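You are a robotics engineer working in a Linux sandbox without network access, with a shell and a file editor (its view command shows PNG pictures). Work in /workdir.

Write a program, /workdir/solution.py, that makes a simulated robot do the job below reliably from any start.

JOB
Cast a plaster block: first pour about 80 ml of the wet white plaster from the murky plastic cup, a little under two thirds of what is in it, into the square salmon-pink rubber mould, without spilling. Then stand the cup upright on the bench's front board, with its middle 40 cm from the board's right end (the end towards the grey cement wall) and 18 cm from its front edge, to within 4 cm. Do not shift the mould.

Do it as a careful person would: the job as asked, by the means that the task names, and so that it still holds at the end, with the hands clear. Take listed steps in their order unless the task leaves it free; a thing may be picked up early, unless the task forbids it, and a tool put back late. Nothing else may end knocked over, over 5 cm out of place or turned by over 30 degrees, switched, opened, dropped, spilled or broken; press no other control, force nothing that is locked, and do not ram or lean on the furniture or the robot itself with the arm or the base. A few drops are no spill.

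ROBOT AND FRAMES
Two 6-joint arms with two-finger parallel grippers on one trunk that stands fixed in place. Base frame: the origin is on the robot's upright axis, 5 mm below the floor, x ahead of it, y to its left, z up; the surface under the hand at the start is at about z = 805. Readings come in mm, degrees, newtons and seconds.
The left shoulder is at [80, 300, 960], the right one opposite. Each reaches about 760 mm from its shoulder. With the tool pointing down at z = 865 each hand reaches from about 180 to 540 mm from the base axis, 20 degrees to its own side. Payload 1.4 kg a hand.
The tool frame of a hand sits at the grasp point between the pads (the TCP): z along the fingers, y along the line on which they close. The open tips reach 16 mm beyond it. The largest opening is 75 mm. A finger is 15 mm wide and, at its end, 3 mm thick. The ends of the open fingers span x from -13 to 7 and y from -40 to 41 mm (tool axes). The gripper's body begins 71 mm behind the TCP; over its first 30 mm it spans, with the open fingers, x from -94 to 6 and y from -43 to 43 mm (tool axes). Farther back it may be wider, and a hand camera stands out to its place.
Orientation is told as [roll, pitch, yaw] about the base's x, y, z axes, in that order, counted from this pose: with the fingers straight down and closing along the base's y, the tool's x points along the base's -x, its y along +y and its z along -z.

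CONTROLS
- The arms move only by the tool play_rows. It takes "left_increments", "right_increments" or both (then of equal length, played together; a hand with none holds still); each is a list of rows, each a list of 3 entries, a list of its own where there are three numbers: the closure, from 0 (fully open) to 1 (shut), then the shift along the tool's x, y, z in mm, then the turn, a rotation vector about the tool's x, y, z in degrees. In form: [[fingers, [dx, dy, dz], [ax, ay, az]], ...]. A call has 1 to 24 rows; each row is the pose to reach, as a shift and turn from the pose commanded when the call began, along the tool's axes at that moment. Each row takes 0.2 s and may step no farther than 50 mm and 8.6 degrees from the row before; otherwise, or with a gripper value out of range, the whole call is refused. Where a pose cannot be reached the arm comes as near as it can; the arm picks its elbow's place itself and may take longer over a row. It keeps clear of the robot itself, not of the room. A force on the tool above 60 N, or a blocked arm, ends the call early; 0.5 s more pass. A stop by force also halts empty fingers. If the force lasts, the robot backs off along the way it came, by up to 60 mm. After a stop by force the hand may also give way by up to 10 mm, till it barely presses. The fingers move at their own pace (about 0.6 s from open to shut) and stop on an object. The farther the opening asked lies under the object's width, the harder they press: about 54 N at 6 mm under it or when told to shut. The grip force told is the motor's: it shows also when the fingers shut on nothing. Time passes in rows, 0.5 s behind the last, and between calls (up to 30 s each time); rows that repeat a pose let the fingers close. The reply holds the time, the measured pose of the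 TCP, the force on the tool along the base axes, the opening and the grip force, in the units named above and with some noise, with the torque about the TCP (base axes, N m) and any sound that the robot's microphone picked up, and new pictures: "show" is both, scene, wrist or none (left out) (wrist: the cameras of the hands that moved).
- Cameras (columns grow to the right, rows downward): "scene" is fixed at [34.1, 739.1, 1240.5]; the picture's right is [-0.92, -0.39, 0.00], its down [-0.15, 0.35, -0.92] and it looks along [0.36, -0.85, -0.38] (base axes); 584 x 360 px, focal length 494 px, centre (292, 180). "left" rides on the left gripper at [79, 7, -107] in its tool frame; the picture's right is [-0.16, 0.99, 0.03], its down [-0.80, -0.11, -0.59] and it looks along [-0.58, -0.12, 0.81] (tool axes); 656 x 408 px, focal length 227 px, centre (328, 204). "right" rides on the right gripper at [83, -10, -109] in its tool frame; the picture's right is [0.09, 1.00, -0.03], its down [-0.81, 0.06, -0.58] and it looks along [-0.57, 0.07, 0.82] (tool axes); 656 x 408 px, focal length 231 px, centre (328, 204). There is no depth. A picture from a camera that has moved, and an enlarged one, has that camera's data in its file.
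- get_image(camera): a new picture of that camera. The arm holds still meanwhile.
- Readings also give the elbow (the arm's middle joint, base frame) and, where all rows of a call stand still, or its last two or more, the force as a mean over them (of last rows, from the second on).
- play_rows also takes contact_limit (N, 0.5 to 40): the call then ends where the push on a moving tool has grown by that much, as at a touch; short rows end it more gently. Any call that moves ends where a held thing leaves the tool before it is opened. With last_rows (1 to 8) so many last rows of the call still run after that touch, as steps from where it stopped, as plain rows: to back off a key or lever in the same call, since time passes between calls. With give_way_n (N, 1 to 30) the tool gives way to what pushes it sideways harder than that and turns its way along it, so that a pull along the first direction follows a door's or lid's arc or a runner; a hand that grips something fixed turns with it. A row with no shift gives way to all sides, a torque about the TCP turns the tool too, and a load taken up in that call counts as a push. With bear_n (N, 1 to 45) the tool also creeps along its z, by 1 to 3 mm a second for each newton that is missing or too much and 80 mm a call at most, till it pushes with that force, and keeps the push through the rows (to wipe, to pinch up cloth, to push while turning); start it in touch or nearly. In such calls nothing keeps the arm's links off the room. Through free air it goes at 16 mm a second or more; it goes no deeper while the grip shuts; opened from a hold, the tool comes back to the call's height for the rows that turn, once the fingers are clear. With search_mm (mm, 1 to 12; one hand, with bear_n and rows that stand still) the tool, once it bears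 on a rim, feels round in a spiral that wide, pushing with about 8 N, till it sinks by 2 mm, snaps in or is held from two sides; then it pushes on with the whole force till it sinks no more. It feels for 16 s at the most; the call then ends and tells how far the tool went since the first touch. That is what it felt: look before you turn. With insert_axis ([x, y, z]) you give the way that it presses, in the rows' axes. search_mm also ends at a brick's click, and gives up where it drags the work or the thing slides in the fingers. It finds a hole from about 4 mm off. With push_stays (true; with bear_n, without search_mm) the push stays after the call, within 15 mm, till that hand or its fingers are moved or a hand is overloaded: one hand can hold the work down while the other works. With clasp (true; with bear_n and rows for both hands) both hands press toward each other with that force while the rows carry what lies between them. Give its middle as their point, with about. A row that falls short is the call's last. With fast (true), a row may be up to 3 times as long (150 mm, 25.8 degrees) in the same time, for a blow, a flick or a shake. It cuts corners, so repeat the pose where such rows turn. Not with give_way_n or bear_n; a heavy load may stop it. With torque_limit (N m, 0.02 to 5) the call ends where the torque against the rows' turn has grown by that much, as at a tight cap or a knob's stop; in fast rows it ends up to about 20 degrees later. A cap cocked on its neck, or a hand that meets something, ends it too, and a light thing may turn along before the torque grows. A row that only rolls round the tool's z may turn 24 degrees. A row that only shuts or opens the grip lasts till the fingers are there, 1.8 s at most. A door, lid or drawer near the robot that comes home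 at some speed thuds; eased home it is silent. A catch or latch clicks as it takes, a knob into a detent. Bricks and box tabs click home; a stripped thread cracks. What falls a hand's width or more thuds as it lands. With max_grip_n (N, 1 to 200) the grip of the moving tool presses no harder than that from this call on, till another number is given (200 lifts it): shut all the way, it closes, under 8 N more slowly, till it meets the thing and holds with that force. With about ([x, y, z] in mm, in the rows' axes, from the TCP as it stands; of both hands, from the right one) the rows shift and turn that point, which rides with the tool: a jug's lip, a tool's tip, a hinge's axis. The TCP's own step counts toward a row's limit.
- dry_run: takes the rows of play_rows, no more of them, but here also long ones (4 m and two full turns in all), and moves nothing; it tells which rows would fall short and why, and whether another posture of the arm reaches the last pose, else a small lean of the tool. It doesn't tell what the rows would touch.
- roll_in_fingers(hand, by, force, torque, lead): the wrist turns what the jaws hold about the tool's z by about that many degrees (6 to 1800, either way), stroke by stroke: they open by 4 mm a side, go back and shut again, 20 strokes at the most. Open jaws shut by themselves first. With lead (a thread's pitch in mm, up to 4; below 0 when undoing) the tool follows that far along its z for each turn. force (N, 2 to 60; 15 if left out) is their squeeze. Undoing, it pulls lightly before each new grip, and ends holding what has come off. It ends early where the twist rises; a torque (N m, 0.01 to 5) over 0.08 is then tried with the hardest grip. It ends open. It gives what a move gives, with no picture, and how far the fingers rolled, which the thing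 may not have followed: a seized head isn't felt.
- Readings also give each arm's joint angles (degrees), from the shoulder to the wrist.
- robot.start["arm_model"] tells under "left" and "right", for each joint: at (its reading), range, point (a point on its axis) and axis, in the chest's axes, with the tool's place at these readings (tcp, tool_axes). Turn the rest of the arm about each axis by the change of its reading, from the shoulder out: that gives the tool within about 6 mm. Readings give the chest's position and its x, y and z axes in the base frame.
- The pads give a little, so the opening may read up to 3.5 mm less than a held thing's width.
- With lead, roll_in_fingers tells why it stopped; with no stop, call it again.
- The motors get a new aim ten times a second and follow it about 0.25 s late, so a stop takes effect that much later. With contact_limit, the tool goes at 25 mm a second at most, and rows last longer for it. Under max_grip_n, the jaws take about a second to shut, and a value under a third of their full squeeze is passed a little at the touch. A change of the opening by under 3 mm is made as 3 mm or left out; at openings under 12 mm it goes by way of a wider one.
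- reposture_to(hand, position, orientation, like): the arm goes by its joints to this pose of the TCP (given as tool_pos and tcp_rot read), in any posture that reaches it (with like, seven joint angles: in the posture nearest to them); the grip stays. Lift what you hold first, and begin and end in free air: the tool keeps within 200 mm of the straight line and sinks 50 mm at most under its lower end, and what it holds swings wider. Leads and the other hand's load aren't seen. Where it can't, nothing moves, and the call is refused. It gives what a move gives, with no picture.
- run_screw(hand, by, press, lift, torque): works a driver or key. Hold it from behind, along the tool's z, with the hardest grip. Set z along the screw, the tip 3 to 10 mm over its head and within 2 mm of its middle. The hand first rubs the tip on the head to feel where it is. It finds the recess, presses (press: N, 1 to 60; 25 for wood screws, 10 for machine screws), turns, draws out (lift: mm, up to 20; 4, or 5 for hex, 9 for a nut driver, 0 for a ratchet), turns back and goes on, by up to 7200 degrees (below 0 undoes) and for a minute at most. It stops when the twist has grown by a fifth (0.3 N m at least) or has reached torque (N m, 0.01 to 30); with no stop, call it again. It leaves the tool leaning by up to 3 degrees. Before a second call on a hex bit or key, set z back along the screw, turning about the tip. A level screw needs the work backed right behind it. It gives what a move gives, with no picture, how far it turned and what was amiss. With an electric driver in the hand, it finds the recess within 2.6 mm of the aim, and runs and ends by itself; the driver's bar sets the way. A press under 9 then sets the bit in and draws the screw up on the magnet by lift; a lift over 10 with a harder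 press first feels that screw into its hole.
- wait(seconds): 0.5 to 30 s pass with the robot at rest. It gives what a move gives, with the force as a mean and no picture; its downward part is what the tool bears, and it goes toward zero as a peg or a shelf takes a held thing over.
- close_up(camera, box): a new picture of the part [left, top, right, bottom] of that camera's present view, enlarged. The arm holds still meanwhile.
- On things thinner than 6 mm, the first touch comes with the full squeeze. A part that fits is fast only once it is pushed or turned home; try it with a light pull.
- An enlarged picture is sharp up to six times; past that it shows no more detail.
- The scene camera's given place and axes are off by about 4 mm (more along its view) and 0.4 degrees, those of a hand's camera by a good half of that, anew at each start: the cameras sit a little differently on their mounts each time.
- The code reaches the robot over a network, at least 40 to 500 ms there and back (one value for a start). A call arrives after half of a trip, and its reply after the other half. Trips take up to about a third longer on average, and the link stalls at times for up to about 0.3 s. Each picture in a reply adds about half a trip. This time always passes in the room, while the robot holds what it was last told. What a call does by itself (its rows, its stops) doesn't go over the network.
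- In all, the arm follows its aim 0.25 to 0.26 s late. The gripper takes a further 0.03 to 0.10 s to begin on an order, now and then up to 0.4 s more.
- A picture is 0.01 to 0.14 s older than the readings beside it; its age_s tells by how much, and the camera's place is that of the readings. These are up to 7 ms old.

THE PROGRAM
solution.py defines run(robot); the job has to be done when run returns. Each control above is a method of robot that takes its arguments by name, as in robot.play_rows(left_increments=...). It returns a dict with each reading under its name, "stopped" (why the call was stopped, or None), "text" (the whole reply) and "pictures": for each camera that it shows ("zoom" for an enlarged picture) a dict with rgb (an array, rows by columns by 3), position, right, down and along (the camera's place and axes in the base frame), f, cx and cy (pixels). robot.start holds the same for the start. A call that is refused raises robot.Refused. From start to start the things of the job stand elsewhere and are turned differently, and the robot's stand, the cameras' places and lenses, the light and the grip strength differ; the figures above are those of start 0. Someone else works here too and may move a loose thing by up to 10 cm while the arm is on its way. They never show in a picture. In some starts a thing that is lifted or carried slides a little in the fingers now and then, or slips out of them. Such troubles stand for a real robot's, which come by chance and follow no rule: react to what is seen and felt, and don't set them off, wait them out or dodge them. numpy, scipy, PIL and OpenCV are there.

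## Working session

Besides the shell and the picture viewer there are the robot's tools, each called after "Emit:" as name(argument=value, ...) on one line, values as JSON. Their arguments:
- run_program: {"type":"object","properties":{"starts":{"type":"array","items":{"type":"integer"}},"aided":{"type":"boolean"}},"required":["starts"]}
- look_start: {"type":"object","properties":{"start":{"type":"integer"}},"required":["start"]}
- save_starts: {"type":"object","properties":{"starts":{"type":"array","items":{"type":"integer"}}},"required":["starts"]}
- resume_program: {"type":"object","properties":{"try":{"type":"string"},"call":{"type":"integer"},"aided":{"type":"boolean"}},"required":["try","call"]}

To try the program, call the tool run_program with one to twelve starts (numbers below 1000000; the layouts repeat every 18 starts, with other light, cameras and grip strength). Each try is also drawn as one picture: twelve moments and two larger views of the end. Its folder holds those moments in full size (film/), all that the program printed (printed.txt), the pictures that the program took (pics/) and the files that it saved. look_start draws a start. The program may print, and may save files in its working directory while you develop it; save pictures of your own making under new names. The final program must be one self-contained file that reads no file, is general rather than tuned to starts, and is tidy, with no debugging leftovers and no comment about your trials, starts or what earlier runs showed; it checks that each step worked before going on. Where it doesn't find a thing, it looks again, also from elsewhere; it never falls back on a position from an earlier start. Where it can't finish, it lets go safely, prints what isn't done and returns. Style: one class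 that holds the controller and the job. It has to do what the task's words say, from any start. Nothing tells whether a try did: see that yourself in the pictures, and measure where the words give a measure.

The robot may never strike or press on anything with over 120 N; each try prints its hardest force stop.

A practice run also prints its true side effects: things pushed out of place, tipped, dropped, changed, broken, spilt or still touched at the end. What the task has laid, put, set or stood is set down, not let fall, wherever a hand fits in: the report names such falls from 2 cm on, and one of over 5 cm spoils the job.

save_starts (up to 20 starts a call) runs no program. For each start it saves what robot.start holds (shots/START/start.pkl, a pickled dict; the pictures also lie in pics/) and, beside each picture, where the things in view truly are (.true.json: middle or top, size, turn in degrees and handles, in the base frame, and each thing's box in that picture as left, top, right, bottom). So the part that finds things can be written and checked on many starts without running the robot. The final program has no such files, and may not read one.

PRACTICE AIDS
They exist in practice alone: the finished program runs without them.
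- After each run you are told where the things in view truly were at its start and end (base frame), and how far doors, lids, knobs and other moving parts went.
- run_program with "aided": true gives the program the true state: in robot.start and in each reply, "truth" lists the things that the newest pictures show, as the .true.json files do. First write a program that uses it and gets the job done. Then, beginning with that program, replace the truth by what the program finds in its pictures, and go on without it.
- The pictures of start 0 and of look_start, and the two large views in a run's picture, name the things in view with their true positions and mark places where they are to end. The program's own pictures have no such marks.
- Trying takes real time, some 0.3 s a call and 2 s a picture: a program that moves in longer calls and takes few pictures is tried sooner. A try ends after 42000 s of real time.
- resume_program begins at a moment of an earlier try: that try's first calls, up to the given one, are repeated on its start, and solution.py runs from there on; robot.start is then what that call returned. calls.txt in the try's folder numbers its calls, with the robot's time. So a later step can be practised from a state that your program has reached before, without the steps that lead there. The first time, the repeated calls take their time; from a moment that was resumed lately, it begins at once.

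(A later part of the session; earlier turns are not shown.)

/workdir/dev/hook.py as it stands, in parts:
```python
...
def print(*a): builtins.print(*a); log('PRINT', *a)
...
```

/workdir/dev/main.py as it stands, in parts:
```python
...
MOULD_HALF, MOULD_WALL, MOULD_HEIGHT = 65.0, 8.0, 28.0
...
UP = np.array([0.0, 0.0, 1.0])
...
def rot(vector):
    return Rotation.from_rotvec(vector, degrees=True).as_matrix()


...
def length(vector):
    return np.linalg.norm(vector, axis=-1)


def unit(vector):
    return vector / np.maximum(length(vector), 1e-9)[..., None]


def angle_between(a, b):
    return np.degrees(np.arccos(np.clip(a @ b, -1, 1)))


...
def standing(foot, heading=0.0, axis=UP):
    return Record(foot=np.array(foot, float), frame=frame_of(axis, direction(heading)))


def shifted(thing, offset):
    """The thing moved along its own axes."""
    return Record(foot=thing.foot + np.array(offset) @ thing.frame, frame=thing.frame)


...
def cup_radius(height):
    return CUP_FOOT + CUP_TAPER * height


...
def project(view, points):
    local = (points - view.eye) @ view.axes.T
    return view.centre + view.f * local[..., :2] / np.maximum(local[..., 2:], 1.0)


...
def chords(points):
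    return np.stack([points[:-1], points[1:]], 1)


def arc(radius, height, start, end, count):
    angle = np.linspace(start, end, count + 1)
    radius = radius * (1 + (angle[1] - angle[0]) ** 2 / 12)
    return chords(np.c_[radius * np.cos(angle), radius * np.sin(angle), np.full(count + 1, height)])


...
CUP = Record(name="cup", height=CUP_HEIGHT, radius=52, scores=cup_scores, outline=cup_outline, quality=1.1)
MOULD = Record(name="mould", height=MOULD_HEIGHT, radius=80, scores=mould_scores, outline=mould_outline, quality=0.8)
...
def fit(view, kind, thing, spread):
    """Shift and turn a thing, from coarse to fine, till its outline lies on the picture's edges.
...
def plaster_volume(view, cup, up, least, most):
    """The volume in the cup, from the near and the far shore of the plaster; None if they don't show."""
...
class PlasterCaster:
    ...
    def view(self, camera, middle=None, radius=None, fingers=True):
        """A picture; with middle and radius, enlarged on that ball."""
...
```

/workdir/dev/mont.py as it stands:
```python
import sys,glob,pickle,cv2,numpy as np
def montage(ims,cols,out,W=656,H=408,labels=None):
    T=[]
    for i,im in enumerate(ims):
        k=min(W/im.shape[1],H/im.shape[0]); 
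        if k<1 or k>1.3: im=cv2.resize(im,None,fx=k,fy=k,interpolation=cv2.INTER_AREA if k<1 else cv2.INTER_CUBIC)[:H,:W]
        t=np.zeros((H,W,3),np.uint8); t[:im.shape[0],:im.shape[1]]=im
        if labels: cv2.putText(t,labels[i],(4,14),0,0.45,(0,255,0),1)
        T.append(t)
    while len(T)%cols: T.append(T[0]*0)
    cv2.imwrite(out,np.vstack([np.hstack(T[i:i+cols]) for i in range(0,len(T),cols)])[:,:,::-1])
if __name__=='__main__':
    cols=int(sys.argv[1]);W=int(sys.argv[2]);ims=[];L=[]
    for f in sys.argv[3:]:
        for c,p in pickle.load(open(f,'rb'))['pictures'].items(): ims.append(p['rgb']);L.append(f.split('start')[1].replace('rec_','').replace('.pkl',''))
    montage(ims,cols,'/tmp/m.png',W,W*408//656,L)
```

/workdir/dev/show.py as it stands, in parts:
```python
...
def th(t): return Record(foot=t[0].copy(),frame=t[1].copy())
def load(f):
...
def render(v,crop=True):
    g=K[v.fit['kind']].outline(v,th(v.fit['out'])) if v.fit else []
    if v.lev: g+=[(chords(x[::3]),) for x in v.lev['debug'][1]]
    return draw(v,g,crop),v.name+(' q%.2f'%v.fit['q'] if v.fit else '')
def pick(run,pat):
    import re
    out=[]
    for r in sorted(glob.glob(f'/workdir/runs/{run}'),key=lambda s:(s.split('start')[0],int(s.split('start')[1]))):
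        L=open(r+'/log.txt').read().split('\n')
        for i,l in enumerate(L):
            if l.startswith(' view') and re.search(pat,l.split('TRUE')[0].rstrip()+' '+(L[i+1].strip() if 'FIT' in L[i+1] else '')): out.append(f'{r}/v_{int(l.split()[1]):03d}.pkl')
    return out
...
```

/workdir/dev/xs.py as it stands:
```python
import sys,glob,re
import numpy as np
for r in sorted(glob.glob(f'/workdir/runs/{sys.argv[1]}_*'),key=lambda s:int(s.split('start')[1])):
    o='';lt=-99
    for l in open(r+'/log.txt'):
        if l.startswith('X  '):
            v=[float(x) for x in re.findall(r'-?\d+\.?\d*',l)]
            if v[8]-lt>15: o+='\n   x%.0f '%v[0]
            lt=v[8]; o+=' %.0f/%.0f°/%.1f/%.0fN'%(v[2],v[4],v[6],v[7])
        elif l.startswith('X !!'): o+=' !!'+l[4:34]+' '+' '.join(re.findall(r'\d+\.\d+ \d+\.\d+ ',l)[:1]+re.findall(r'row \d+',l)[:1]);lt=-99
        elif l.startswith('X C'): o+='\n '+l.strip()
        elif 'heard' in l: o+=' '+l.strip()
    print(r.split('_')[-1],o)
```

Emit:
run_program(starts=[1,2,6,4,8,0], aided=true)

```text
start 1: the program ran to its end; ended at 117 s after 123 calls; force stops 0; side effects: something was spilt; picture: runs/016_start1/film.png
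truly, at the start (base frame, mm): murky plastic cup middle [445.0, -17.0, 837.0], turned 49.0 degrees; square block mould middle [424.0, 237.0, 809.0], turned -46.0 degrees; right of the front board top [476.0, -211.0, 795.0], turned -89.0 degrees
truly, at the end (base frame, mm): murky plastic cup middle [431.0, -101.0, 837.0], turned 54.0 degrees; square block mould middle [424.0, 237.0, 809.0], turned -46.0 degrees; right of the front board top [476.0, -211.0, 795.0], turned -89.0 degrees; front cornice mould middle [661.0, 447.0, 811.0], turned -89.0 degrees

start 2: the program ran to its end; ended at 149 s after 144 calls; force stops 0; side effects: none; picture: runs/016_start2/film.png
truly, at the start (base frame, mm): murky plastic cup middle [422.0, -48.0, 840.0], turned -61.0 degrees; square block mould middle [492.0, 201.0, 811.0], turned -101.0 degrees; right of the front board top [413.0, -250.0, 797.0], turned -96.0 degrees; front cornice mould middle [681.0, 379.0, 813.0], turned -96.0 degrees
truly, at the end (base frame, mm): murky plastic cup middle [412.0, -125.0, 840.0], turned -63.0 degrees; square block mould middle [492.0, 201.0, 811.0], turned -101.0 degrees; right of the front board top [413.0, -250.0, 797.0], turned -96.0 degrees; front cornice mould middle [681.0, 379.0, 813.0], turned -96.0 degrees

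start 6: the program ran to its end; ended at 171 s after 150 calls; force stops 0; side effects: something was spilt; picture: runs/016_start6/film.png
truly, at the start (base frame, mm): murky plastic cup middle [473.0, 148.0, 851.0], turned -170.0 degrees; square block mould middle [323.0, 284.0, 822.0], turned 78.0 degrees; right of the front board top [437.0, -166.0, 808.0], turned -84.0 degrees; front cornice mould middle [566.0, 506.0, 824.0], turned -84.0 degrees; back cornice mould middle [725.0, 523.0, 824.0], turned -84.0 degrees
truly, at the end (base frame, mm): murky plastic cup middle [492.0, 36.0, 851.0], turned 160.0 degrees; square block mould middle [323.0, 284.0, 822.0], turned 78.0 degrees; right of the front board top [437.0, -166.0, 808.0], turned -84.0 degrees; front cornice mould middle [566.0, 506.0, 824.0], turned -84.0 degrees

start 4: the program ran to its end; ended at 147 s after 173 calls; force stops 0; side effects: none; picture: runs/016_start4/film.png
truly, at the start (base frame, mm): murky plastic cup middle [424.0, -27.0, 852.0], turned 77.0 degrees; square block mould middle [478.0, 215.0, 823.0], turned -16.0 degrees; right of the front board top [409.0, -291.0, 809.0], turned -96.0 degrees; front cornice mould middle [678.0, 338.0, 825.0], turned -96.0 degrees; back cornice mould middle [837.0, 321.0, 825.0], turned -96.0 degrees
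truly, at the end (base frame, mm): murky plastic cup middle [439.0, -36.0, 852.0], turned 50.0 degrees; square block mould middle [478.0, 215.0, 823.0], turned -16.0 degrees; right of the front board top [409.0, -291.0, 809.0], turned -96.0 degrees; front cornice mould middle [678.0, 338.0, 825.0], turned -96.0 degrees

start 8: the program ran to its end; ended at 149 s after 167 calls; force stops 0; side effects: none; picture: runs/016_start8/film.png
truly, at the start (base frame, mm): murky plastic cup middle [505.0, -52.0, 836.0], turned -128.0 degrees; square block mould middle [534.0, 203.0, 808.0], turned -106.0 degrees; right of the front board top [471.0, -277.0, 794.0], turned -94.0 degrees
truly, at the end (base frame, mm): murky plastic cup middle [511.0, -74.0, 836.0], turned -159.0 degrees; square block mould middle [534.0, 203.0, 808.0], turned -106.0 degrees; right of the front board top [471.0, -277.0, 794.0], turned -94.0 degrees; front cornice mould middle [719.0, 360.0, 810.0], turned -94.0 degrees

start 0: the program ran to its end; ended at 184 s after 165 calls; force stops 0; side effects: none; picture: runs/016_start0/film.png
truly, at the start (base frame, mm): murky plastic cup middle [398.0, 25.0, 847.0], turned 69.0 degrees; square block mould middle [434.0, 204.0, 819.0], turned 58.0 degrees; right of the front board top [433.0, -204.0, 805.0], turned -86.0 degrees; front cornice mould middle [587.0, 463.0, 821.0], turned -86.0 degrees; back cornice mould middle [746.0, 474.0, 821.0], turned -86.0 degrees
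truly, at the end (base frame, mm): murky plastic cup middle [411.0, 13.0, 847.0], turned 59.0 degrees; square block mould middle [434.0, 204.0, 819.0], turned 58.0 degrees; right of the front board top [433.0, -204.0, 805.0], turned -86.0 degrees; front cornice mould middle [587.0, 463.0, 821.0], turned -86.0 degrees
```

```bash
cd /workdir/dev; python3 xs.py 016
```

```text
start0 
   x-1  76/1°/8.4/8N 77/6°/8.1/6N 76/6°/8.1/6N 77/6°/8.1/6N 77/6°/8.1/6N 77/6°/8.1/6N
   x-1  76/1°/7.1/17N 76/2°/6.8/11N 76/2°/6.8/12N 76/2°/6.8/12N 76/2°/6.8/12N 76/3°/6.8/12N
   x-2  77/0°/6.8/38N 77/1°/6.5/38N 77/1°/6.5/37N 77/0°/6.5/37N 77/0°/6.5/37N 77/0°/6.5/37N
start1 
   x-4  74/0°/8.4/12N !! the cup is not in the fingers 0.0 16.0  row 4
   x-2  74/2°/8.7/35N 74/2°/8.5/35N 74/1°/8.5/35N 74/0°/8.5/35N 74/1°/8.5/35N 74/0°/8.5/35N
   x-4  76/0°/8.2/7N 77/4°/6.6/39N !! the cup is not in the fingers 0.0 37.2  row 6
start2 
   x0  76/1°/7.0/39N 76/0°/6.8/39N 76/-0°/6.8/38N 76/0°/6.8/38N 76/-0°/6.8/38N 75/0°/6.8/39N
   x-0  75/0°/7.6/34N 75/-1°/7.4/34N 75/-2°/6.7/29N 76/4°/6.3/28N 76/4°/6.3/27N 77/5°/6.3/28N
   x-0  75/-0°/7.6/34N 76/-1°/7.6/33N !! the cup is not in the fingers 0.0 4.6  row 5
start4 
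   x-4  75/-0°/10.2/28N 75/-0°/10.2/28N 75/0°/10.2/29N 76/0°/10.2/29N 75/0°/10.2/28N 75/-0°/10.2/28N
   x-2  75/1°/10.6/10N 90/-2°/5.2/8N 90/-2°/5.2/8N 91/-1°/5.2/8N 90/-1°/5.2/8N 91/-1°/5.2/8N
   x-2  75/1°/10.4/12N 76/1°/10.0/10N 76/1°/10.0/10N 75/1°/10.0/9N 76/4°/9.2/5N 77/4°/9.2/6N
start6 
   x-4  76/-0°/8.5/34N 75/-0°/8.5/34N !! the cup is not in the fingers 0.0 0.6  row 10
   x-4  75/-1°/9.2/10N 75/3°/8.8/7N 76/3°/8.8/7N 76/3°/8.8/7N 76/4°/8.8/6N 77/6°/7.8/8N
   x-4  75/-1°/8.8/7N 76/3°/7.8/33N 75/3°/7.8/32N 76/2°/7.8/34N 75/3°/7.8/33N 76/3°/7.8/33N
start8 
   x-3  76/0°/8.3/24N 77/4°/7.7/22N 76/4°/7.7/21N 77/9°/6.6/7N 78/10°/6.6/7N 78/10°/6.6/6N
   x-1  74/1°/9.2/8N 76/9°/6.3/31N 76/9°/6.1/32N 76/10°/6.1/31N 76/9°/6.1/31N 77/10°/6.1/31N
   x-2  74/-0°/8.7/40N 75/3°/7.8/37N 74/3°/7.8/36N 75/3°/7.8/37N 74/4°/7.8/37N 76/8°/6.8/30N
```

```bash
cd /workdir/dev; cat > a1.py <<'EOF'
from show import *
for s in range(11):
    o=[]
    for f in pick(f'012_start{s}','watch_grip FIT.* ok'):
        v=load(f);c=th(v.fit['out']);T=v.d['T']['murky plastic cup']
        o.append((v.d['where'][:4],round(v.d['tilt']),shifted(c,UP*42.5).foot-T['centre'],T['tilt'],angle_between(c.frame[2],UP)))
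    if len(o)>4: print(s,' | '.join('%s%d %s %d/%.0f'%x for x in [o[0],o[1],o[-5],o[-4],o[-2],o[-1]]))
EOF
python3 a1.py; cd ../runs; for s in 0 1 2 3 4 5 7 8 9 10; do echo == $s; grep -B12 -m1 TARGET 012_start$s/log.txt | grep -E 'FIT|TARGET' | tail -6| sed 's/ turn.*//'; grep TARGET 012_start$s/log.txt | sed 's/.*hand//' | tr '\n' ' '; echo; done
```

```text
0 pick0 [ 2.9  4.3 -2.4] 0/1 | pick0 [ 4.3  5.1 -1.4] 1/2 | pour26 [ 0.1  2.4 -3.3] 28/28 | pour70 [ 0.   2.5 -3.9] 69/69 | put_0 [ 0.8  3.8 -3.5] 2/0 | put_0 [ 2.7  3.3 -0.4] 1/1
1 pick0 [ 0.8  1.8 -2.2] 1/2 | pick0 [ 2.4  2.6 -0.9] 1/3 | pour27 [ 2.1 -0.3 -3.2] 29/30 | pour70 [ 2.7  0.7 -0.4] 71/73 | put_0 [ 2.9  1.3 -3.3] 1/3 | put_0 [-0.1  0.4 -2. ] 1/2
2 pick0 [ 2.7  5.8 -3.7] 1/1 | pick0 [ 2.3  7.8 -2.2] 1/2 | pour27 [-1.4  0.8 -4.1] 29/29 | pour70 [ 2.   1.1 -4.1] 70/70 | put_0 [-1.2  2.2 -2.9] 3/1 | put_0 [ 0.6  6.  -0.8] 1/1
3 pick0 [ 9.9  4.7 -8.5] 1/3 | pick0 [11.1  4.9 -7.4] 1/4 | pour27 [ 4.9 -0.7 -9.9] 28/27 | pour70 [ 7.8 -3.5 -8.3] 69/68 | put_0 [ 6.4  2.7 -7.6] 2/2 | put_0 [ 9.6  2.  -6.5] 8/5
4 pick0 [-0.1 -8.7  2.2] 1/1 | pick0 [ 1.  -9.   4.7] 2/2 | pour26 [ 4.3 -5.3  2.2] 29/30 | pour69 [-0.3 -1.4  2.8] 70/70 | put_0 [ 5.1 -4.6  0.2] 4/5 | put_0 [ -1.4 -10.5   5.6] 5/7
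5 pick0 [-1.   4.9 -8. ] 2/1 | pick0 [-0.5  5.2 -7.2] 2/3 | pour26 [-2.5 -0.8 -5.7] 28/29 | pour70 [ 0.1 -1.9 -2.6] 70/71 | put_0 [-0.6  2.1 -5.7] 2/2 | put_0 [-2.1  4.  -6.4] 1/2
7 pick0 [-11.8 -20.8  18. ] 2/8 | pick0 [ -7.3 -18.2  19.6] 1/8 | pour26 [ 2.  -8.7 11.7] 29/30 | pour67 [-5.6 -0.5  9. ] 69/68 | put_0 [ -0.  -11.7   8.9] 1/7 | put_0 [ -3.7 -18.9  17.9] 1/8
8 pick0 [-2.3 -7.5  9. ] 0/3 | pick0 [ 1.2 -4.5 10.6] 3/4 | pour27 [ 3.3 -4.4  3.2] 29/28 | pour69 [ 3.2 -4.4 -1.7] 70/69 | put_0 [ 1.1 -3.3  5.9] 1/4 | put_0 [-1.3 -8.8  9.8] 3/6
9 pick0 [  1.  -11.1  10.8] 0/5 | pick0 [ 2.7 -7.9 11.9] 1/4 | pour26 [ 7.1 -0.9  7.9] 29/29 | pour68 [4.  4.3 4.3] 69/69 | put_0 [ 4.8 -3.   8.1] 1/3 | put_0 [ -1.4 -12.1  12.2] 4/8
10 pick0 [ 8.8  2.7 -5. ] 2/0 | pick0 [10.6  3.2 -5.1] 1/3 | pour27 [ 7.8  3.1 -7.7] 28/28 | pour70 [ 8.5 -1.9 -7.4] 69/70 | put_0 [ 9.4  5.9 -4.4] 1/2 | put_0 [ 8.8  1.7 -3.5] 1/1
== 0
  FIT 17 left mould NO q0.66 [427.  204.5 807.4] d [-16.4   3.    5.5]
  FIT 18 scene mould ok q1.32 [445.5 199.2 793.8] d [ 2.1 -2.4 -1.9]
  FIT 19 scene cup ok q2.12 [429.6 136.1 862.9] d [ 6.  -2.2 -2.7]
  FIT 20 right mould ok q1.17 [453.1 213.3 824.9] d [ 9.8 11.8 29.3]
  FIT 21 right cup NO q0.74 [439.  141.1 886.4] d [15.3  2.7 20.8]
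  TARGET [434.2 207.8 801.9] off [ 0.2  3.8 -3.1] hand None
 None  None  [-8.2  5.9 -1.7]  None 
== 1
  FIT 31 left mould ok q1.23 [443.9 258.9 762.7] d [  4.8  16.6 -30.3]
  FIT 32 scene mould ok q1.14 [438.6 242.6 800.3] d [-0.5  0.4 -0.2]
  FIT 33 scene cup ok q1.44 [438.7 185.  870.4] d [13.   3.9  7.5]
  FIT 34 right mould ok q1.17 [432.5 262.  785.9] d [ -6.6  19.8 -14.7]
  FIT 35 right cup NO q0.14 [426.7 182.2 865.2] d [1.  1.2 2.3]
  TARGET [426.8 237.8 792.3] off [ 2.8  0.8 -2.7] hand [ 17.1  21.1 -29.6]
 [ 17.1  21.1 -29.6]  [-2.8 -2.9 -1.9]  [-3.5 -2.1 -2.3]  [-3.7 -2.4 -1.8]  [-4.7 -2.9 -0.8] 
== 2
  FIT 17 left mould ok q0.82 [487.4 205.7 793.1] d [-5.1 15.8 -0.6]
  FIT 18 scene mould ok q1.28 [492.8 189.8 800. ] d [ 0.3 -0.1  0.1]
  FIT 19 scene cup ok q1.77 [470.3 113.5 858. ] d [ -0.4 -13.6   3.7]
  FIT 20 right mould ok q1.10 [480.2 203.6 775.1] d [-12.2  13.6 -24.7]
  FIT 21 right cup ok q1.69 [462.7 123.5 839.2] d [ -7.9  -3.7 -15.1]
  TARGET [490.7 204.2 793.1] off [-1.3  3.2 -3.9] hand [-3.3  1.5 -0. ]
 [-3.3  1.5 -0. ]  [-4.   1.1 -1.1]  [-4.9  1.7  0.2]  [-3.7  1.8 -1.4] 
== 3
  FIT 17 left mould ok q1.28 [496.4 319.8 787.9] d [ 0.5  9.2 -1.6]
  FIT 18 scene mould ok q0.81 [493.3 314.1 794.7] d [-2.5  3.6 -1.8]
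  FIT 19 scene cup ok q1.55 [484.5 241.5 849.7] d [-5.9 -1.   4.4]
  FIT 20 right mould ok q0.98 [488.6 323.1 775.2] d [ -7.2  12.5 -21.3]
  FIT 21 right cup ok q1.51 [479.5 237.9 838.5] d [-10.9  -4.6  -6.8]
  TARGET [498.7 317.2 788.8] off [ 5.7  2.2 -9.2] hand [-2.3  2.6 -0.9]
 [-2.3  2.6 -0.9]  [-1.   2.3 -0.8]  [-2.2  2.8  0.3]  [-2.2  2.3  0.3] 
== 4
  FIT 17 left mould ok q0.90 [472.6 214.  800.3] d [ 18.5  30.6 -11.1]
  FIT 18 scene mould ok q1.19 [454.  183.5 789.3] d [-0.1  0.1  0. ]
  FIT 19 scene cup ok q2.10 [420.9 130.6 879.1] d [-8.   3.7 -0.2]
  FIT 20 right mould ok q1.03 [476.3 212.6 787.3] d [22.2 29.2 -1.9]
  FIT 21 right cup NO q0.60 [423.5 117.8 858.9] d [ -5.4  -9.1 -20.4]
  TARGET [482.5 210.8 810.9] off [ 4.5 -4.2  1.9] hand [ -9.9   3.2 -10.6]
 [ -9.9   3.2 -10.6]  [ 3.5 -4.1 -1.2]  [ 2.  -4.2 -0.8]  [ 3.5 -2.8 -1. ] 
== 5
  FIT 17 left mould ok q1.32 [382.4 206.  795.4] d [ 3.2 -8.3  1.8]
  FIT 18 scene mould ok q1.21 [376.9 213.1 795.9] d [-2.3 -1.3 -1.5]
  FIT 19 scene cup ok q1.96 [367.9 166.3 873.1] d [ 6.6 15.7  8.5]
  FIT 20 right mould ok q1.03 [400.5 235.9 776.1] d [ 21.3  21.5 -21.3]
  FIT 21 right cup ok q1.96 [367.9 152.8 866.3] d [6.6 2.1 1.8]
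  TARGET [387.  205.6 796.3] off [-2.   0.6 -5.7] hand [-4.6  0.5 -0.9]
 [-4.6  0.5 -0.9]  [-3.5  0.8 -1. ]  [-3.7  0.8 -0.5]  [-1.5  1.8 -1.4] 
== 7
  FIT 17 left mould ok q1.16 [481.6 232.8 806.1] d [26.3 -7.9 -7. ]
  FIT 18 scene mould ok q1.17 [452.6 241.8 791.9] d [-2.7  1.1 -1.9]
  FIT 19 scene cup ok q1.76 [437.  187.3 866.4] d [-4.1  6.6 -9.3]
  FIT 20 right mould ok q1.20 [488.6 241.4 772. ] d [ 33.2   0.7 -21.9]
  FIT 21 right cup ok q1.98 [454.  181.6 846.3] d [ 12.8   0.9 -29.3]
  TARGET [466.2 231.2 808.2] off [ 2.2 -7.8 13.2] hand [15.5  1.6 -2.1]
 [15.5  1.6 -2.1]  [13.3 -1.5 -0.7]  [13.9  0.7 -2.9]  [12.8  0.8 -2.4] 
== 8
  FIT 17 left mould ok q1.02 [538.6 200.6 798.3] d [-6.2 -8.1 -5.1]
  FIT 18 scene mould ok q0.99 [544.  208.1 791.9] d [-0.8 -0.6 -0.8]
  FIT 19 scene cup ok q2.22 [535.6 152.  860.6] d [ 4.6  6.8 -8.5]
  FIT 20 right mould ok q0.96 [519.1 210.7 778.7] d [-25.6   2.  -14.1]
  FIT 21 right cup ok q2.02 [509.7 149.4 852.7] d [-21.3   4.2 -16.4]
  TARGET [537.7 200.3 799.6] off [ 3.7 -2.7  5.6] hand [ 0.8  0.3 -1.2]
 [ 0.8  0.3 -1.2]  [ 1.   0.7 -2.5]  [-1.7  0.7  1.5]  [-1.6  0.6  0.9] 
== 9
  FIT 17 left mould ok q1.11 [460.2 322.2 807. ] d [ 7.1  2.4 -1. ]
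  FIT 18 scene mould ok q1.24 [452.9 319.7 798.1] d [-0.2 -0.2 -0.3]
  FIT 19 scene cup ok q2.28 [440.8 258.8 876.5] d [-4.9  2.8  0. ]
  FIT 20 right mould ok q0.92 [488.9 343.7 803. ] d [35.9 23.9  4.7]
  FIT 21 right cup NO q0.00 [445.7 256.  876.5] d [0. 0. 0.]
  TARGET [462.8 325.1 806.4] off [6.8 1.1 9.4] hand [-2.7 -2.9  0.6]
 [-2.7 -2.9  0.6]  [ 0.6 -2.  -0.8]  [ 0.3 -0.6  0.9]  [-2.  -1.6  0.7] 
== 10
  FIT 17 left mould ok q1.21 [354.2 189.7 789.6] d [  9.7   5.3 -12.8]
  FIT 18 scene mould ok q1.30 [346.3 183.4 812.5] d [ 1.8 -1.   1.2]
  FIT 19 scene cup ok q1.78 [309.8 121.5 881.3] d [-2.9 -4.6 11.8]
  FIT 20 right mould ok q1.24 [337.9 199.3 798.4] d [ -6.6  14.9 -13. ]
  FIT 21 right cup NO q0.08 [312.8 126.4 870.1] d [0.  0.3 0.5]
  TARGET [354.2 185.8 800.7] off [ 8.2  4.8 -7.3] hand [ -0.    3.9 -11.1]
 [ -0.    3.9 -11.1]  [-3.4  0.8 -0.9]  [-4.5  2.  -1.7]  [-3.3  1.6 -2.5] 
```

```bash
cd /workdir/dev; python3 show.py '012_*' 'view \d+ (left|scene) pour FIT \d+ \w+ mould' 8 245 190 n ':40'
```

```text
40
```

View /tmp/m.png

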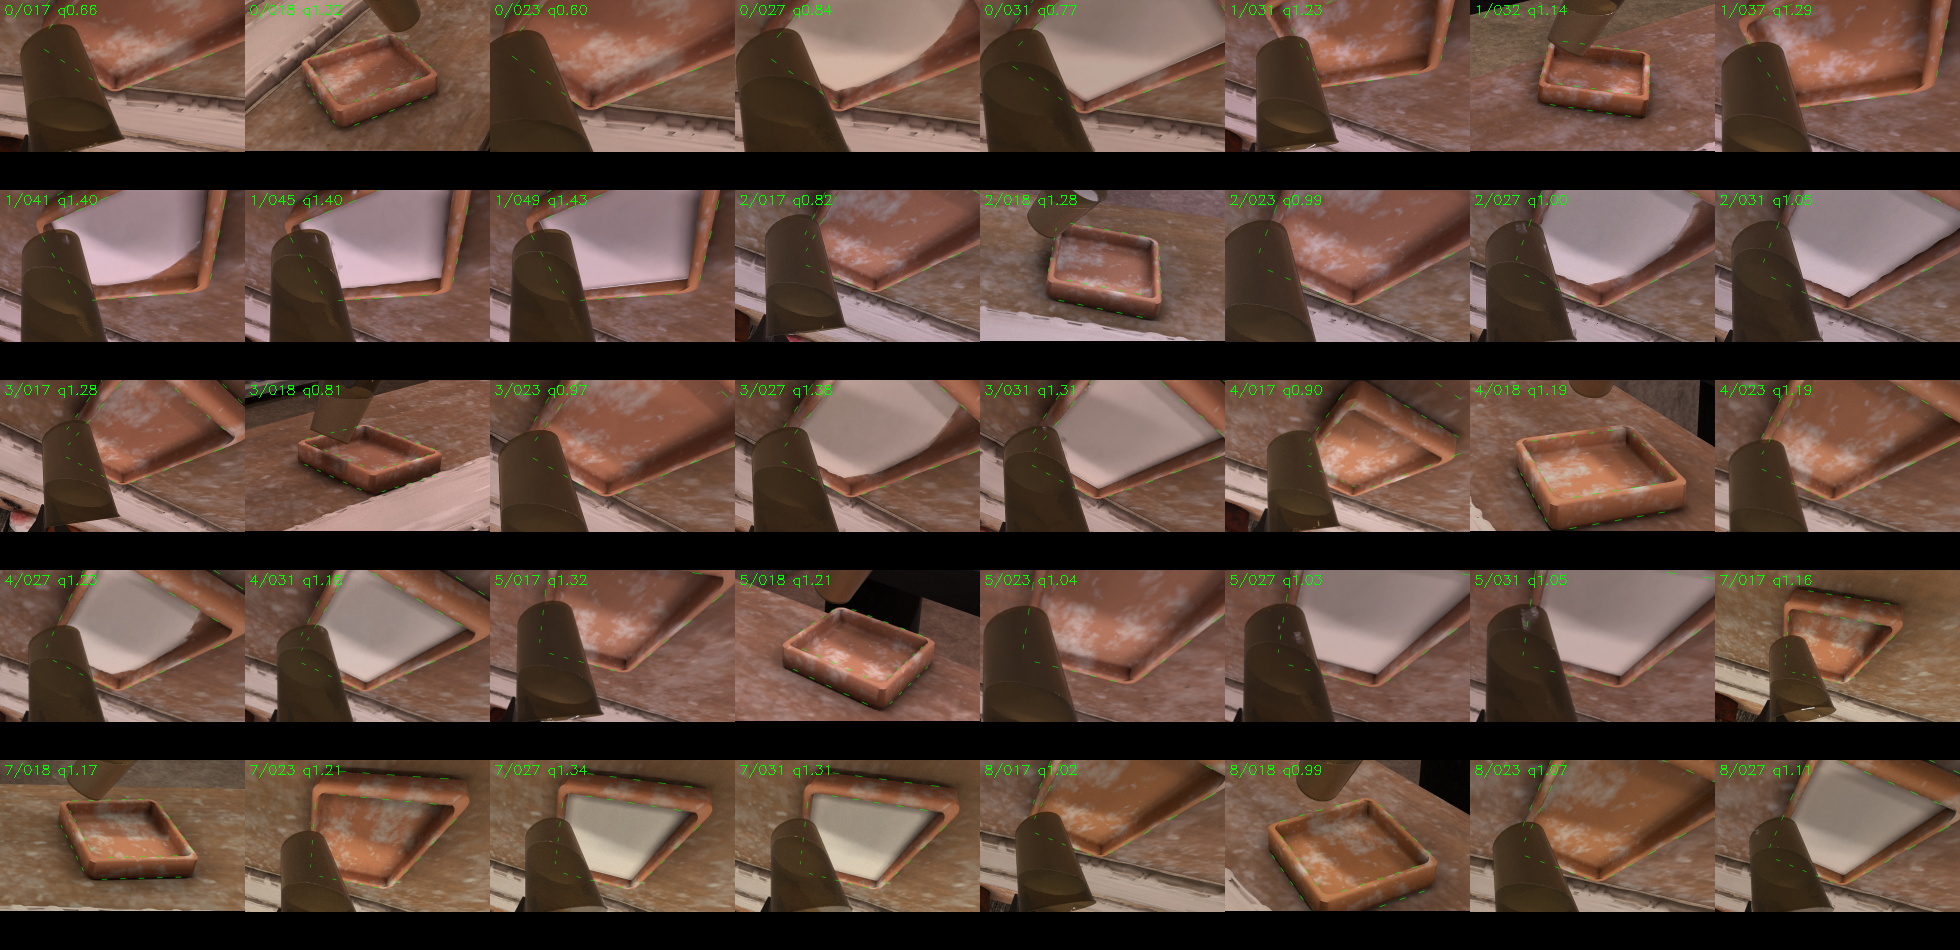

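```bash
cd /workdir/dev; cat > a2.py <<'EOF'
from show import *
fs=pick('012_start11','left pick_up FIT')[:4]+pick('014_start7','left pick_up FIT')[:4]+pick('014_start6','cup NO')+pick('012_start[04]','right .* cup')[:6]
ims,L=zip(*[render(load(f),False) for f in fs]);montage(list(ims),4,'/tmp/m.png',490,310,L)
EOF
python3 a2.py; grep -h 'cup NO' ../runs/01[2456]*/log.txt | awk '{print $3}' | sort | uniq -c; grep -B1 -A1 'left cup' ../runs/014_start7/log.txt | grep -E 'FIT|view' | head -8
```

```text
     35 left
     60 right
     41 scene
 view 9 left pick_up TRUE cup [415.0, -101.0, 838.0] t0 z795.0 mould [464.0, 239.0, 809.0]
  FIT 9 left cup ok q1.66 [ 410.2 -130.6  817.6] d [ -5.6 -29.4  19.5] turn [-5.9 -2.6 -0.2] tilt 6.3
 view 10 left pick_up TRUE cup [415.0, -101.0, 838.0] t0 z795.0 mould [464.0, 239.0, 809.0]
  FIT 10 left cup ok q1.66 [ 408.  -130.3  813.1] d [-2.2  0.3 -4.5] turn [-0.1 -0.   0. ] tilt 6.4
 view 11 left pick_up TRUE cup [415.0, -101.0, 838.0] t0 z795.0 mould [464.0, 239.0, 809.0]
  FIT 11 left cup ok q1.46 [ 405.3 -125.9  813. ] d [-2.7  4.5 -0.1] turn [-0.1 -0.2 -0. ] tilt 6.6
 view 20 left pick_up TRUE cup [415.0, -101.0, 838.0] t0 z795.0 mould [464.0, 239.0, 809.0]
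  FIT 20 left cup ok q1.54 [ 410.4 -130.5  817.8] d [ -5.7 -29.3  19.5] turn [-5.6 -2.5 -0.1] tilt 6.1
```

View /tmp/m.png

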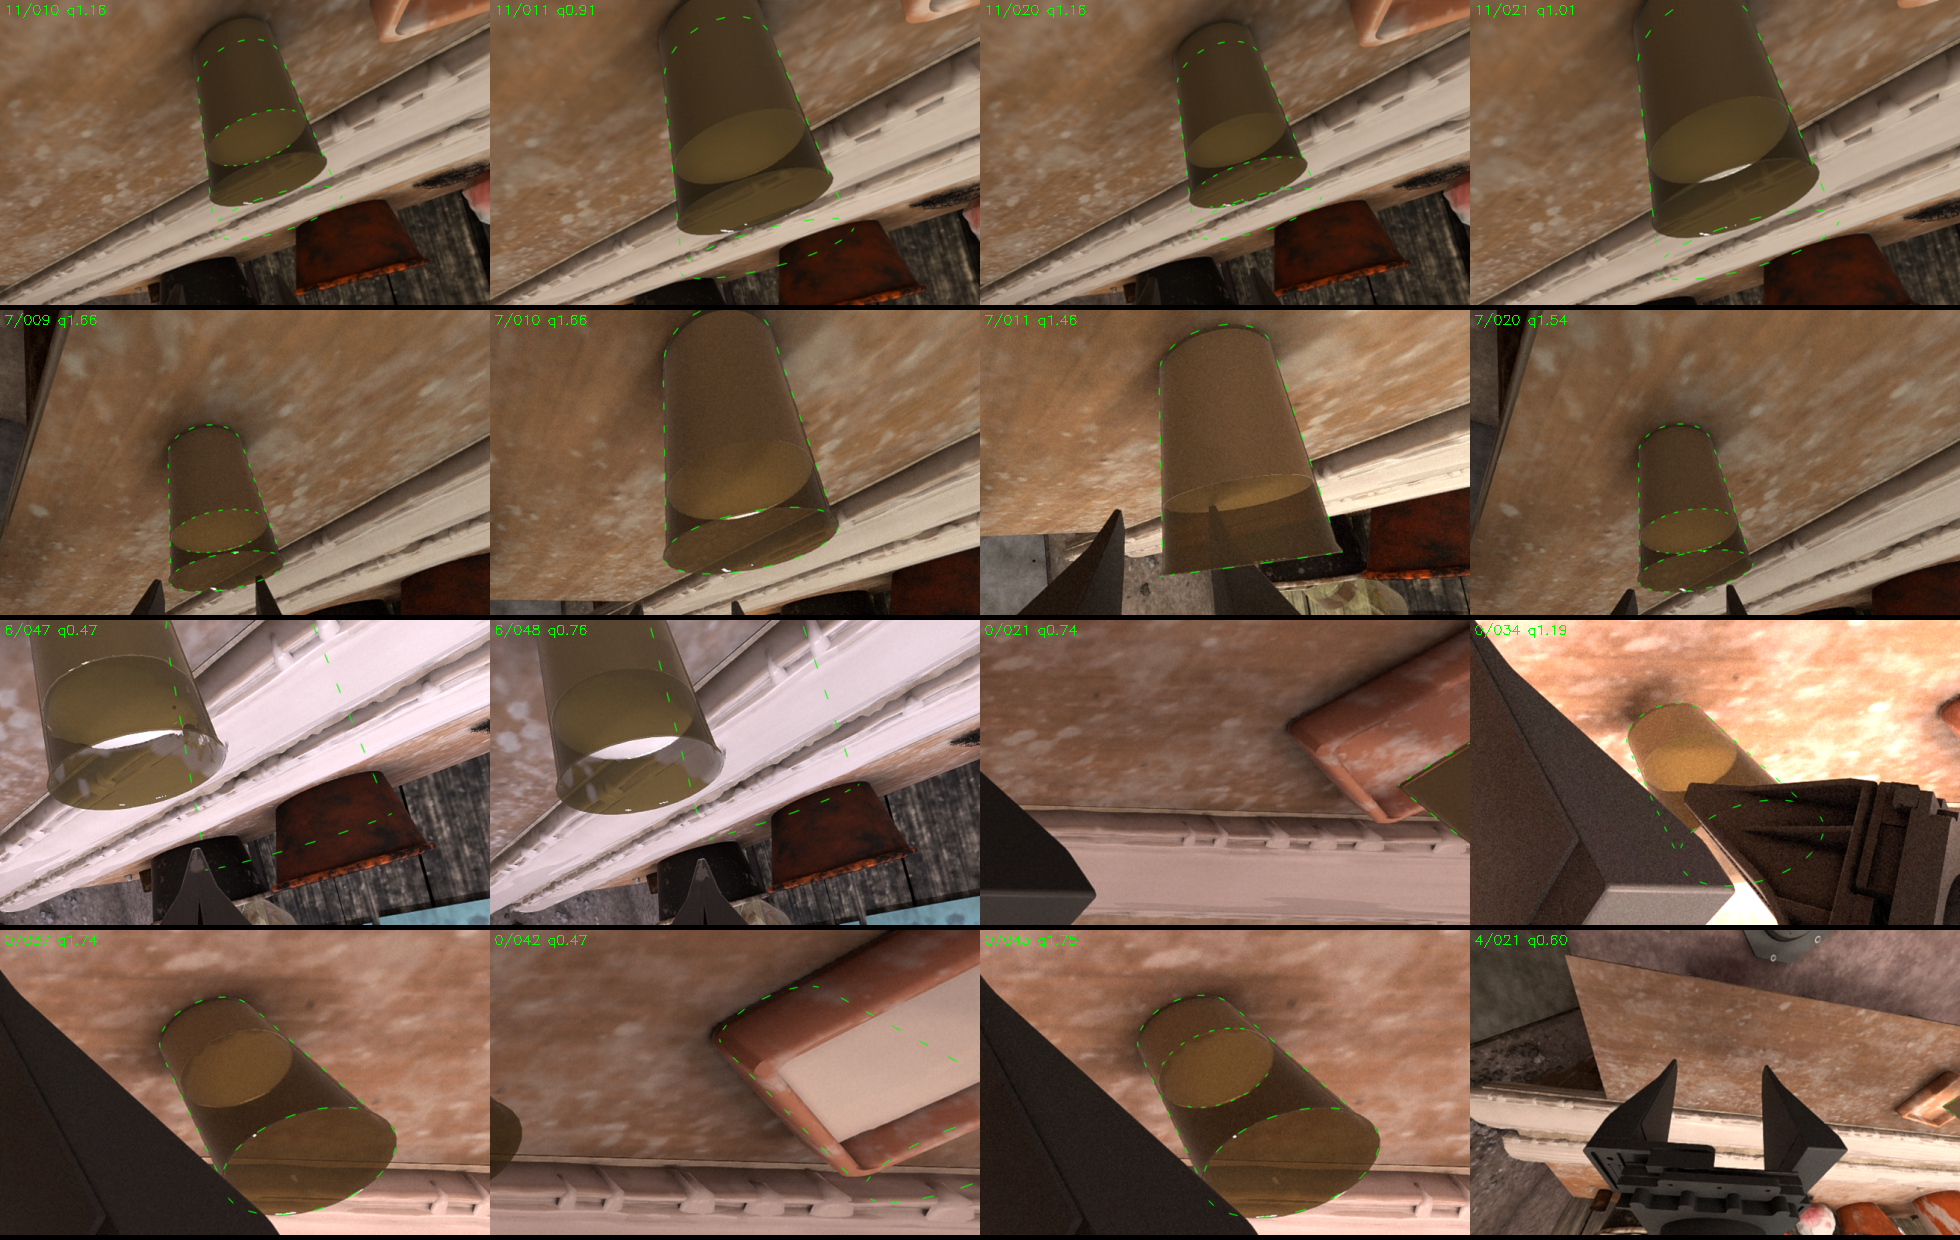

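```bash
cd /workdir/dev; cat > b1.py <<'EOF'
from show import *
import time
from multiprocessing import Pool
def outline2(view, mould):
    edges = []
    top,mid=MOULD_HEIGHT - 0.7,MOULD_HALF - MOULD_WALL + 0.7
    for turn in range(0, 360, 90):
        frame = rot(UP * turn) @ mould.frame
        if frame[0] @ (view.eye - mould.foot) > MOULD_HALF + 10:
            lines = [(MOULD_HALF - 0.5, 1, (1, 0, 0.5)), (MOULD_HALF - 0.7, top, (1, 0, 0)), (mid, top, (-1, 0, 0))]
        else:
            lines = [(MOULD_HALF - 0.7, top, (0.7, 0, 1)), (mid, top, (-1, 0, 0))]
        for half, height, fall in lines:
            pieces = chords(np.linspace((half, 9 - half, height), (half, half - 9, height), 5))
            edges.append((mould.foot + pieces @ frame, mould.foot + frame[2] * height, fall))
    return edges
M2=Record(**{**MOULD.__dict__,'outline':outline2})
def multi(view,kind,g,spread):
    sp=np.array(spread,float);o=[]
    for d in np.vstack([np.zeros(3),np.eye(3),-np.eye(3)]):
        o.append(fit(view,kind,Record(foot=g.foot+d*sp[:3],frame=g.frame),sp*[.7,.7,.7,1,1,1]))
    return max(o,key=lambda t:t.quality)
def job(f):
    v=load(f);T=v.d['T']['square block mould'];ref=standing(np.array(T['centre'])-14*UP,T['yaw']);rng=np.random.default_rng(1)
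    if length(v.fit['guess'][0]-ref.foot)>70: return None
    ray=unit(ref.foot-v.eye);out=[]
    gs=[th(v.fit['guess'])]+[standing(ref.foot+rng.normal(0,[12,12,5]),T['yaw']+rng.normal(0,4)) for _ in range(2)]
    for kind,fn in((MOULD,fit),(MOULD,multi),(M2,fit),(M2,multi)):
        s=''
        for g in gs:
            t=fn(v,kind,g,[9,9,9,.5,.5,5]);e=t.foot-ref.foot
            s+=' %2.0f/%3.0f q%.2f'%(length(e-ray*(e@ray)),e@ray,t.quality)
        out.append(s)
    return '%-8s'%v.name+' |'.join(out)
if __name__=='__main__':
    fs=[]
    for s in range(12): fs+=pick(f'012_start{s}','scene .*FIT \d+ scene mould')[:2]
    for r in Pool(2).map(job,fs):
        if r: print(r)
EOF
export OMP_NUM_THREADS=1; time python3 b1.py
```

```text
0/005     7/ 11 q1.35  7/ 11 q1.35  7/ 12 q1.35 |  7/ 11 q1.32  7/ 11 q1.32  7/ 13 q1.33 |  7/ 11 q1.08  7/ 11 q1.09  7/ 12 q1.08 |  7/ 11 q1.03  7/ 11 q1.04  7/ 13 q1.04
0/018     7/ 15 q1.36  7/ 12 q1.35  7/ 14 q1.35 |  7/ 16 q1.33  7/ 12 q1.31  7/ 14 q1.32 |  7/ 14 q1.02  7/ 12 q1.02  7/ 13 q1.02 |  7/ 13 q0.98  7/ 11 q0.98  7/ 13 q0.98
1/005    14/ -9 q1.26 14/ -6 q1.23 14/ -7 q1.24 | 14/-11 q1.25 14/ -6 q1.22 14/ -9 q1.24 | 15/-10 q1.15 15/ -7 q1.13 15/ -8 q1.14 | 14/-13 q1.10 15/ -8 q1.09 14/ -9 q1.09
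1/018    14/ -9 q1.23 15/ -6 q1.22 14/ -8 q1.23 | 14/-10 q1.22 14/ -6 q1.20 15/ -8 q1.21 | 14/ -9 q1.15 15/ -6 q1.15 15/ -6 q1.15 | 15/ -8 q1.12 15/ -7 q1.11 15/ -8 q1.12
2/005    11/ -4 q1.44 11/ -3 q1.43 11/ -4 q1.44 | 11/ -7 q1.43 11/ -5 q1.42 10/ -6 q1.42 | 10/ -5 q1.16 10/ -4 q1.15 10/ -6 q1.16 | 10/ -6 q1.12 10/ -6 q1.11 10/ -6 q1.12
2/018    11/ -5 q1.30 10/ -3 q1.28 11/ -4 q1.28 | 11/ -7 q1.30 11/ -5 q1.28 10/ -6 q1.28 | 10/ -0 q1.02 10/ -3 q1.04 10/ -3 q1.03 | 10/ -5 q1.00 10/ -4 q1.00 10/ -3 q1.00
3/005     3/ -4 q0.95  3/ 12 q1.01  3/  9 q1.01 |  3/ -9 q0.90  3/ 12 q0.99  3/  9 q0.98 |  4/ -0 q1.09  4/ 12 q1.13  4/ 11 q1.13 |  5/-16 q0.95  4/ 16 q1.09  4/ 11 q1.08
3/018     3/  4 q0.86  3/ 13 q0.88  3/ 10 q0.88 |  3/  6 q0.84  3/ 12 q0.86  3/ 11 q0.86 |  4/  7 q0.99  4/ 16 q1.04  4/ 13 q1.02 |  4/  8 q0.96  4/ 16 q1.01  4/ 13 q0.99
4/005     2/ 44 q1.25  4/  5 q1.11  4/  5 q1.11 |  2/ 44 q1.20  4/  4 q1.07  4/  5 q1.08 |  4/ 15 q1.06  4/ 14 q1.08  4/ 13 q1.07 |  4/ 15 q1.00  3/  2 q0.92  3/  2 q0.92
4/018     2/ 44 q1.24  4/  5 q1.12  4/  5 q1.12 |  2/ 45 q1.19  4/  5 q1.09  4/  5 q1.09 |  4/ 35 q0.95  4/ 14 q1.01  4/ 14 q1.01 |  4/ 36 q0.91  3/  2 q0.87  3/  3 q0.87
5/005    13/  5 q1.16 13/  3 q1.13 13/  3 q1.12 | 13/  6 q1.13 13/  5 q1.11 13/  3 q1.10 | 13/  4 q1.06 13/  3 q1.06 13/  3 q1.06 | 13/  5 q1.01 13/  3 q1.00 13/  3 q1.00
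5/018    13/  8 q1.24 13/  6 q1.22 13/  6 q1.22 | 13/  9 q1.21 13/  5 q1.17 13/  5 q1.16 | 13/  6 q1.13 13/  3 q1.14 13/  3 q1.13 | 13/  5 q1.08 13/  3 q1.08 13/  3 q1.08
6/005    20/ 33 q0.75  2/  5 q1.19  2/  6 q1.19 |  3/ 40 q0.91  2/  6 q1.17  2/  6 q1.16 |  2/ 15 q1.05  2/  7 q1.02  2/  7 q1.02 |  2/ 16 q1.00  1/  8 q0.99  1/  7 q0.98
6/019    22/ 40 q0.62  2/  4 q1.20  2/  3 q1.19 |  2/ 15 q1.15  2/  1 q1.18  2/  0 q1.18 |  2/ 16 q1.04  2/  7 q1.01  2/  7 q1.01 |  2/ 16 q0.99  2/  6 q0.96  2/  7 q0.97
7/005     4/  8 q1.27  4/  9 q1.27  4/  8 q1.27 |  4/  7 q1.22  4/  9 q1.23  4/  8 q1.22 |  4/  7 q1.26  4/  8 q1.27  4/  7 q1.26 |  4/  6 q1.20  4/  8 q1.21  4/  7 q1.20
7/018     4/ 11 q1.22  4/  9 q1.20  4/  9 q1.20 |  4/ 14 q1.18  4/  9 q1.17  4/  9 q1.16 |  4/ 11 q1.27  4/  9 q1.26  4/  8 q1.26 |  4/ 11 q1.20  4/ 10 q1.19  4/  8 q1.19
8/005     9/ -8 q0.98  8/  6 q1.13  8/  6 q1.13 |  9/-10 q0.94  8/  6 q1.11  8/  6 q1.12 |  9/ -6 q1.06  8/  6 q1.07  8/  6 q1.08 |  9/ -6 q0.99  8/  6 q1.03  8/  6 q1.02
8/018     8/  6 q1.10  8/  6 q1.09  8/  6 q1.10 |  8/  6 q1.08  8/  6 q1.10  8/  6 q1.10 |  9/ -5 q1.06  8/  6 q1.08  8/  6 q1.09 |  9/ -5 q1.02  8/  5 q1.03  8/  6 q1.04
9/005     4/  3 q1.29  4/  2 q1.29  4/  3 q1.29 |  5/  3 q1.27  4/  2 q1.27  4/  2 q1.27 |  4/  3 q1.12  4/  2 q1.12  4/  2 q1.12 |  4/  3 q1.09  4/  2 q1.09  4/  3 q1.09
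9/018     4/  3 q1.27  4/  2 q1.27  4/  2 q1.26 |  4/  4 q1.27  4/  3 q1.24  4/  3 q1.25 |  4/  4 q1.14  4/  3 q1.13  4/  3 q1.13 |  4/  3 q1.11  4/  3 q1.09  4/  3 q1.10
10/005    5/  1 q1.25  5/ -2 q1.26  5/ -2 q1.26 |  5/  1 q1.20  5/ -3 q1.23  5/ -4 q1.24 |  4/  4 q1.12  4/  2 q1.12  4/  1 q1.11 |  4/  3 q1.06  4/  1 q1.07  4/  1 q1.07
10/018    5/ -1 q1.34  5/ -1 q1.33  5/ -1 q1.33 |  5/ -2 q1.31  5/ -2 q1.30  5/ -2 q1.30 |  4/ -1 q1.13  4/ -1 q1.14  4/ -2 q1.13 |  4/ -3 q1.09  4/ -2 q1.09  4/ -2 q1.10
11/005    7/ 11 q1.21  7/ 11 q1.22  7/ 11 q1.21 |  7/ 10 q1.18  7/ 12 q1.19  7/ 10 q1.17 |  6/ 10 q1.13  6/ 11 q1.14  6/ 11 q1.14 |  6/ 11 q1.08  6/ 12 q1.09  6/ 11 q1.08
11/015    7/ 10 q1.22  7/ 11 q1.23  7/ 10 q1.23 |  7/ 10 q1.19  7/ 11 q1.20  7/ 10 q1.19 |  6/ 10 q1.14  6/ 11 q1.15  6/ 10 q1.14 |  6/ 11 q1.09  6/ 12 q1.10  6/ 10 q1.09/workdir/dev/b1.py:37: SyntaxWarning: invalid escape sequence '\d'
  for s in range(12): fs+=pick(f'012_start{s}','scene .*FIT \d+ scene mould')[:2]

real	1m9.789s
user	1m46.530s
sys	0m26.004s
```

```bash
cd /workdir/dev; cat > b2.py <<'EOF'
from b1 import *
def jobc(f):
    v=load(f);g0=th(v.fit['guess']);rng=np.random.default_rng(2)
    gs=[g0]+[standing(g0.foot+rng.normal(0,8,3)) for _ in range(2)]
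    A=[fit(v,CUP,g,[15,15,15,3,3,0]) for g in gs];B=[multi(v,CUP,g,[15,15,15,3,3,0]) for g in gs]
    ref=max(B,key=lambda t:t.quality)
    return '%-8s'%v.name+str(ref.foot+42.5*UP-v.d['T']['murky plastic cup']['centre'])+' |'.join(''.join(' %2.0f q%.2f'%(length(t.foot-ref.foot),t.quality) for t in X) for X in (A,B))+'  V %s'%plaster_volume(v,ref,ref.frame[2],10,175)
def jobm(f):
    v=load(f);g0=th(v.fit['guess']);rng=np.random.default_rng(2)
    cup=Record(foot=v.tcp+v.R@v.d['grip'][0],frame=v.d['grip'][1]@v.R.T)
    P=cup.foot+np.vstack([arc(cup_radius(h)+3,h,0,6.28,16)[:,0] for h in(-2,87)])@cup.frame
    cv2.fillConvexPoly(v.free,cv2.convexHull(project(v,P).astype(np.int32)),0)
    T=v.d['T'];ref=np.array(T['square block mould']['centre'])-14*UP+shifted(cup,UP*42.5).foot-T['murky plastic cup']['centre']
    gs=[g0]+[Record(foot=g0.foot+rng.normal(0,[16,16,2]),frame=g0.frame) for _ in range(2)]+[Record(foot=g0.foot+[60,-70,0],frame=g0.frame)]
    return '%-8s'%v.name+' |'.join(''.join(' %3.0f q%.2f'%(length(t.foot-ref),t.quality) for t in [fn(v,k,g,[14,14,4,2,2,5]) for g in gs]) for k,fn in((MOULD,multi),(M2,fit),(M2,multi)))
if __name__=='__main__':
    fs=[];fm=[]
    for s in range(12): fs+=pick(f'012_start{s}','left pick_up FIT')[:1]; fm+=pick(f'012_start{s}','left mould')[:1]
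    p=Pool(2)
    for r in p.map(jobc,fs)+p.map(jobm,fm): print(r)
EOF
export OMP_NUM_THREADS=1; time python3 b2.py 2>&1 | grep -v Warn; grep -h 'right board' ../runs/012*/log.txt
```

```text
  for s in range(12): fs+=pick(f'012_start{s}','scene .*FIT \d+ scene mould')[:2]
multiprocessing.pool.RemoteTraceback: 
"""
Traceback (most recent call last):
  File "/workdir/dev/b2.py", line 10, in jobm
    cup=Record(foot=v.tcp+v.R@v.d['grip'][0],frame=v.d['grip'][1]@v.R.T)
                              ~~~~~~~~~~~^^^
TypeError: 'NoneType' object is not subscriptable
"""

The above exception was the direct cause of the following exception:

Traceback (most recent call last):
  File "/workdir/dev/b2.py", line 20, in <module>
    for r in p.map(jobc,fs)+p.map(jobm,fm): print(r)
                            ~~~~~^^^^^^^^^
TypeError: 'NoneType' object is not subscriptable
  FIT 1 right board q1.57 [ 315.8 -479.7  792.2] [ 1.8 -4.1  2.8]
  FIT 1 right board q1.62 [ 334.5 -485.2  785.3] [ 0.4 -0.1  0.6]
  FIT 1 right board q1.86 [ 273.3 -500.9  796.6] [ 0.4 -2.6  2.5]
  FIT 1 right board q1.65 [ 324.3 -511.5  795.2] [-1.1 -2.6  2.8]
  FIT 1 right board q1.81 [ 233.2 -509.9  796.6] [-1.   1.4 -5.7]
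  FIT 1 right board q1.98 [ 258.2 -497.2  795.3] [-1.1 -0.9 -2.3]
  FIT 1 right board q2.13 [ 247.6 -559.8  810.9] [-2.2 -2.5 -5.7]
  FIT 1 right board q1.58 [ 332.4 -458.5  795. ] [-0.3 -0.1  1.6]
  FIT 1 right board q1.51 [ 327.9 -457.1  800.3] [-1.1 -3.8  4.3]
  FIT 1 right board q1.96 [ 312.6 -556.2  795.9] [-1.4 -0.4 -2.1]
  FIT 1 right board q1.89 [ 313.7 -542.3  789.4] [-0.4 -0.2 -2.6]
  FIT 1 right board q1.47 [ 320.4 -461.7  797.7] [ 0.6 -0.2 -0.5]
real	0m47.052s
user	1m19.054s
sys	0m3.812s
```

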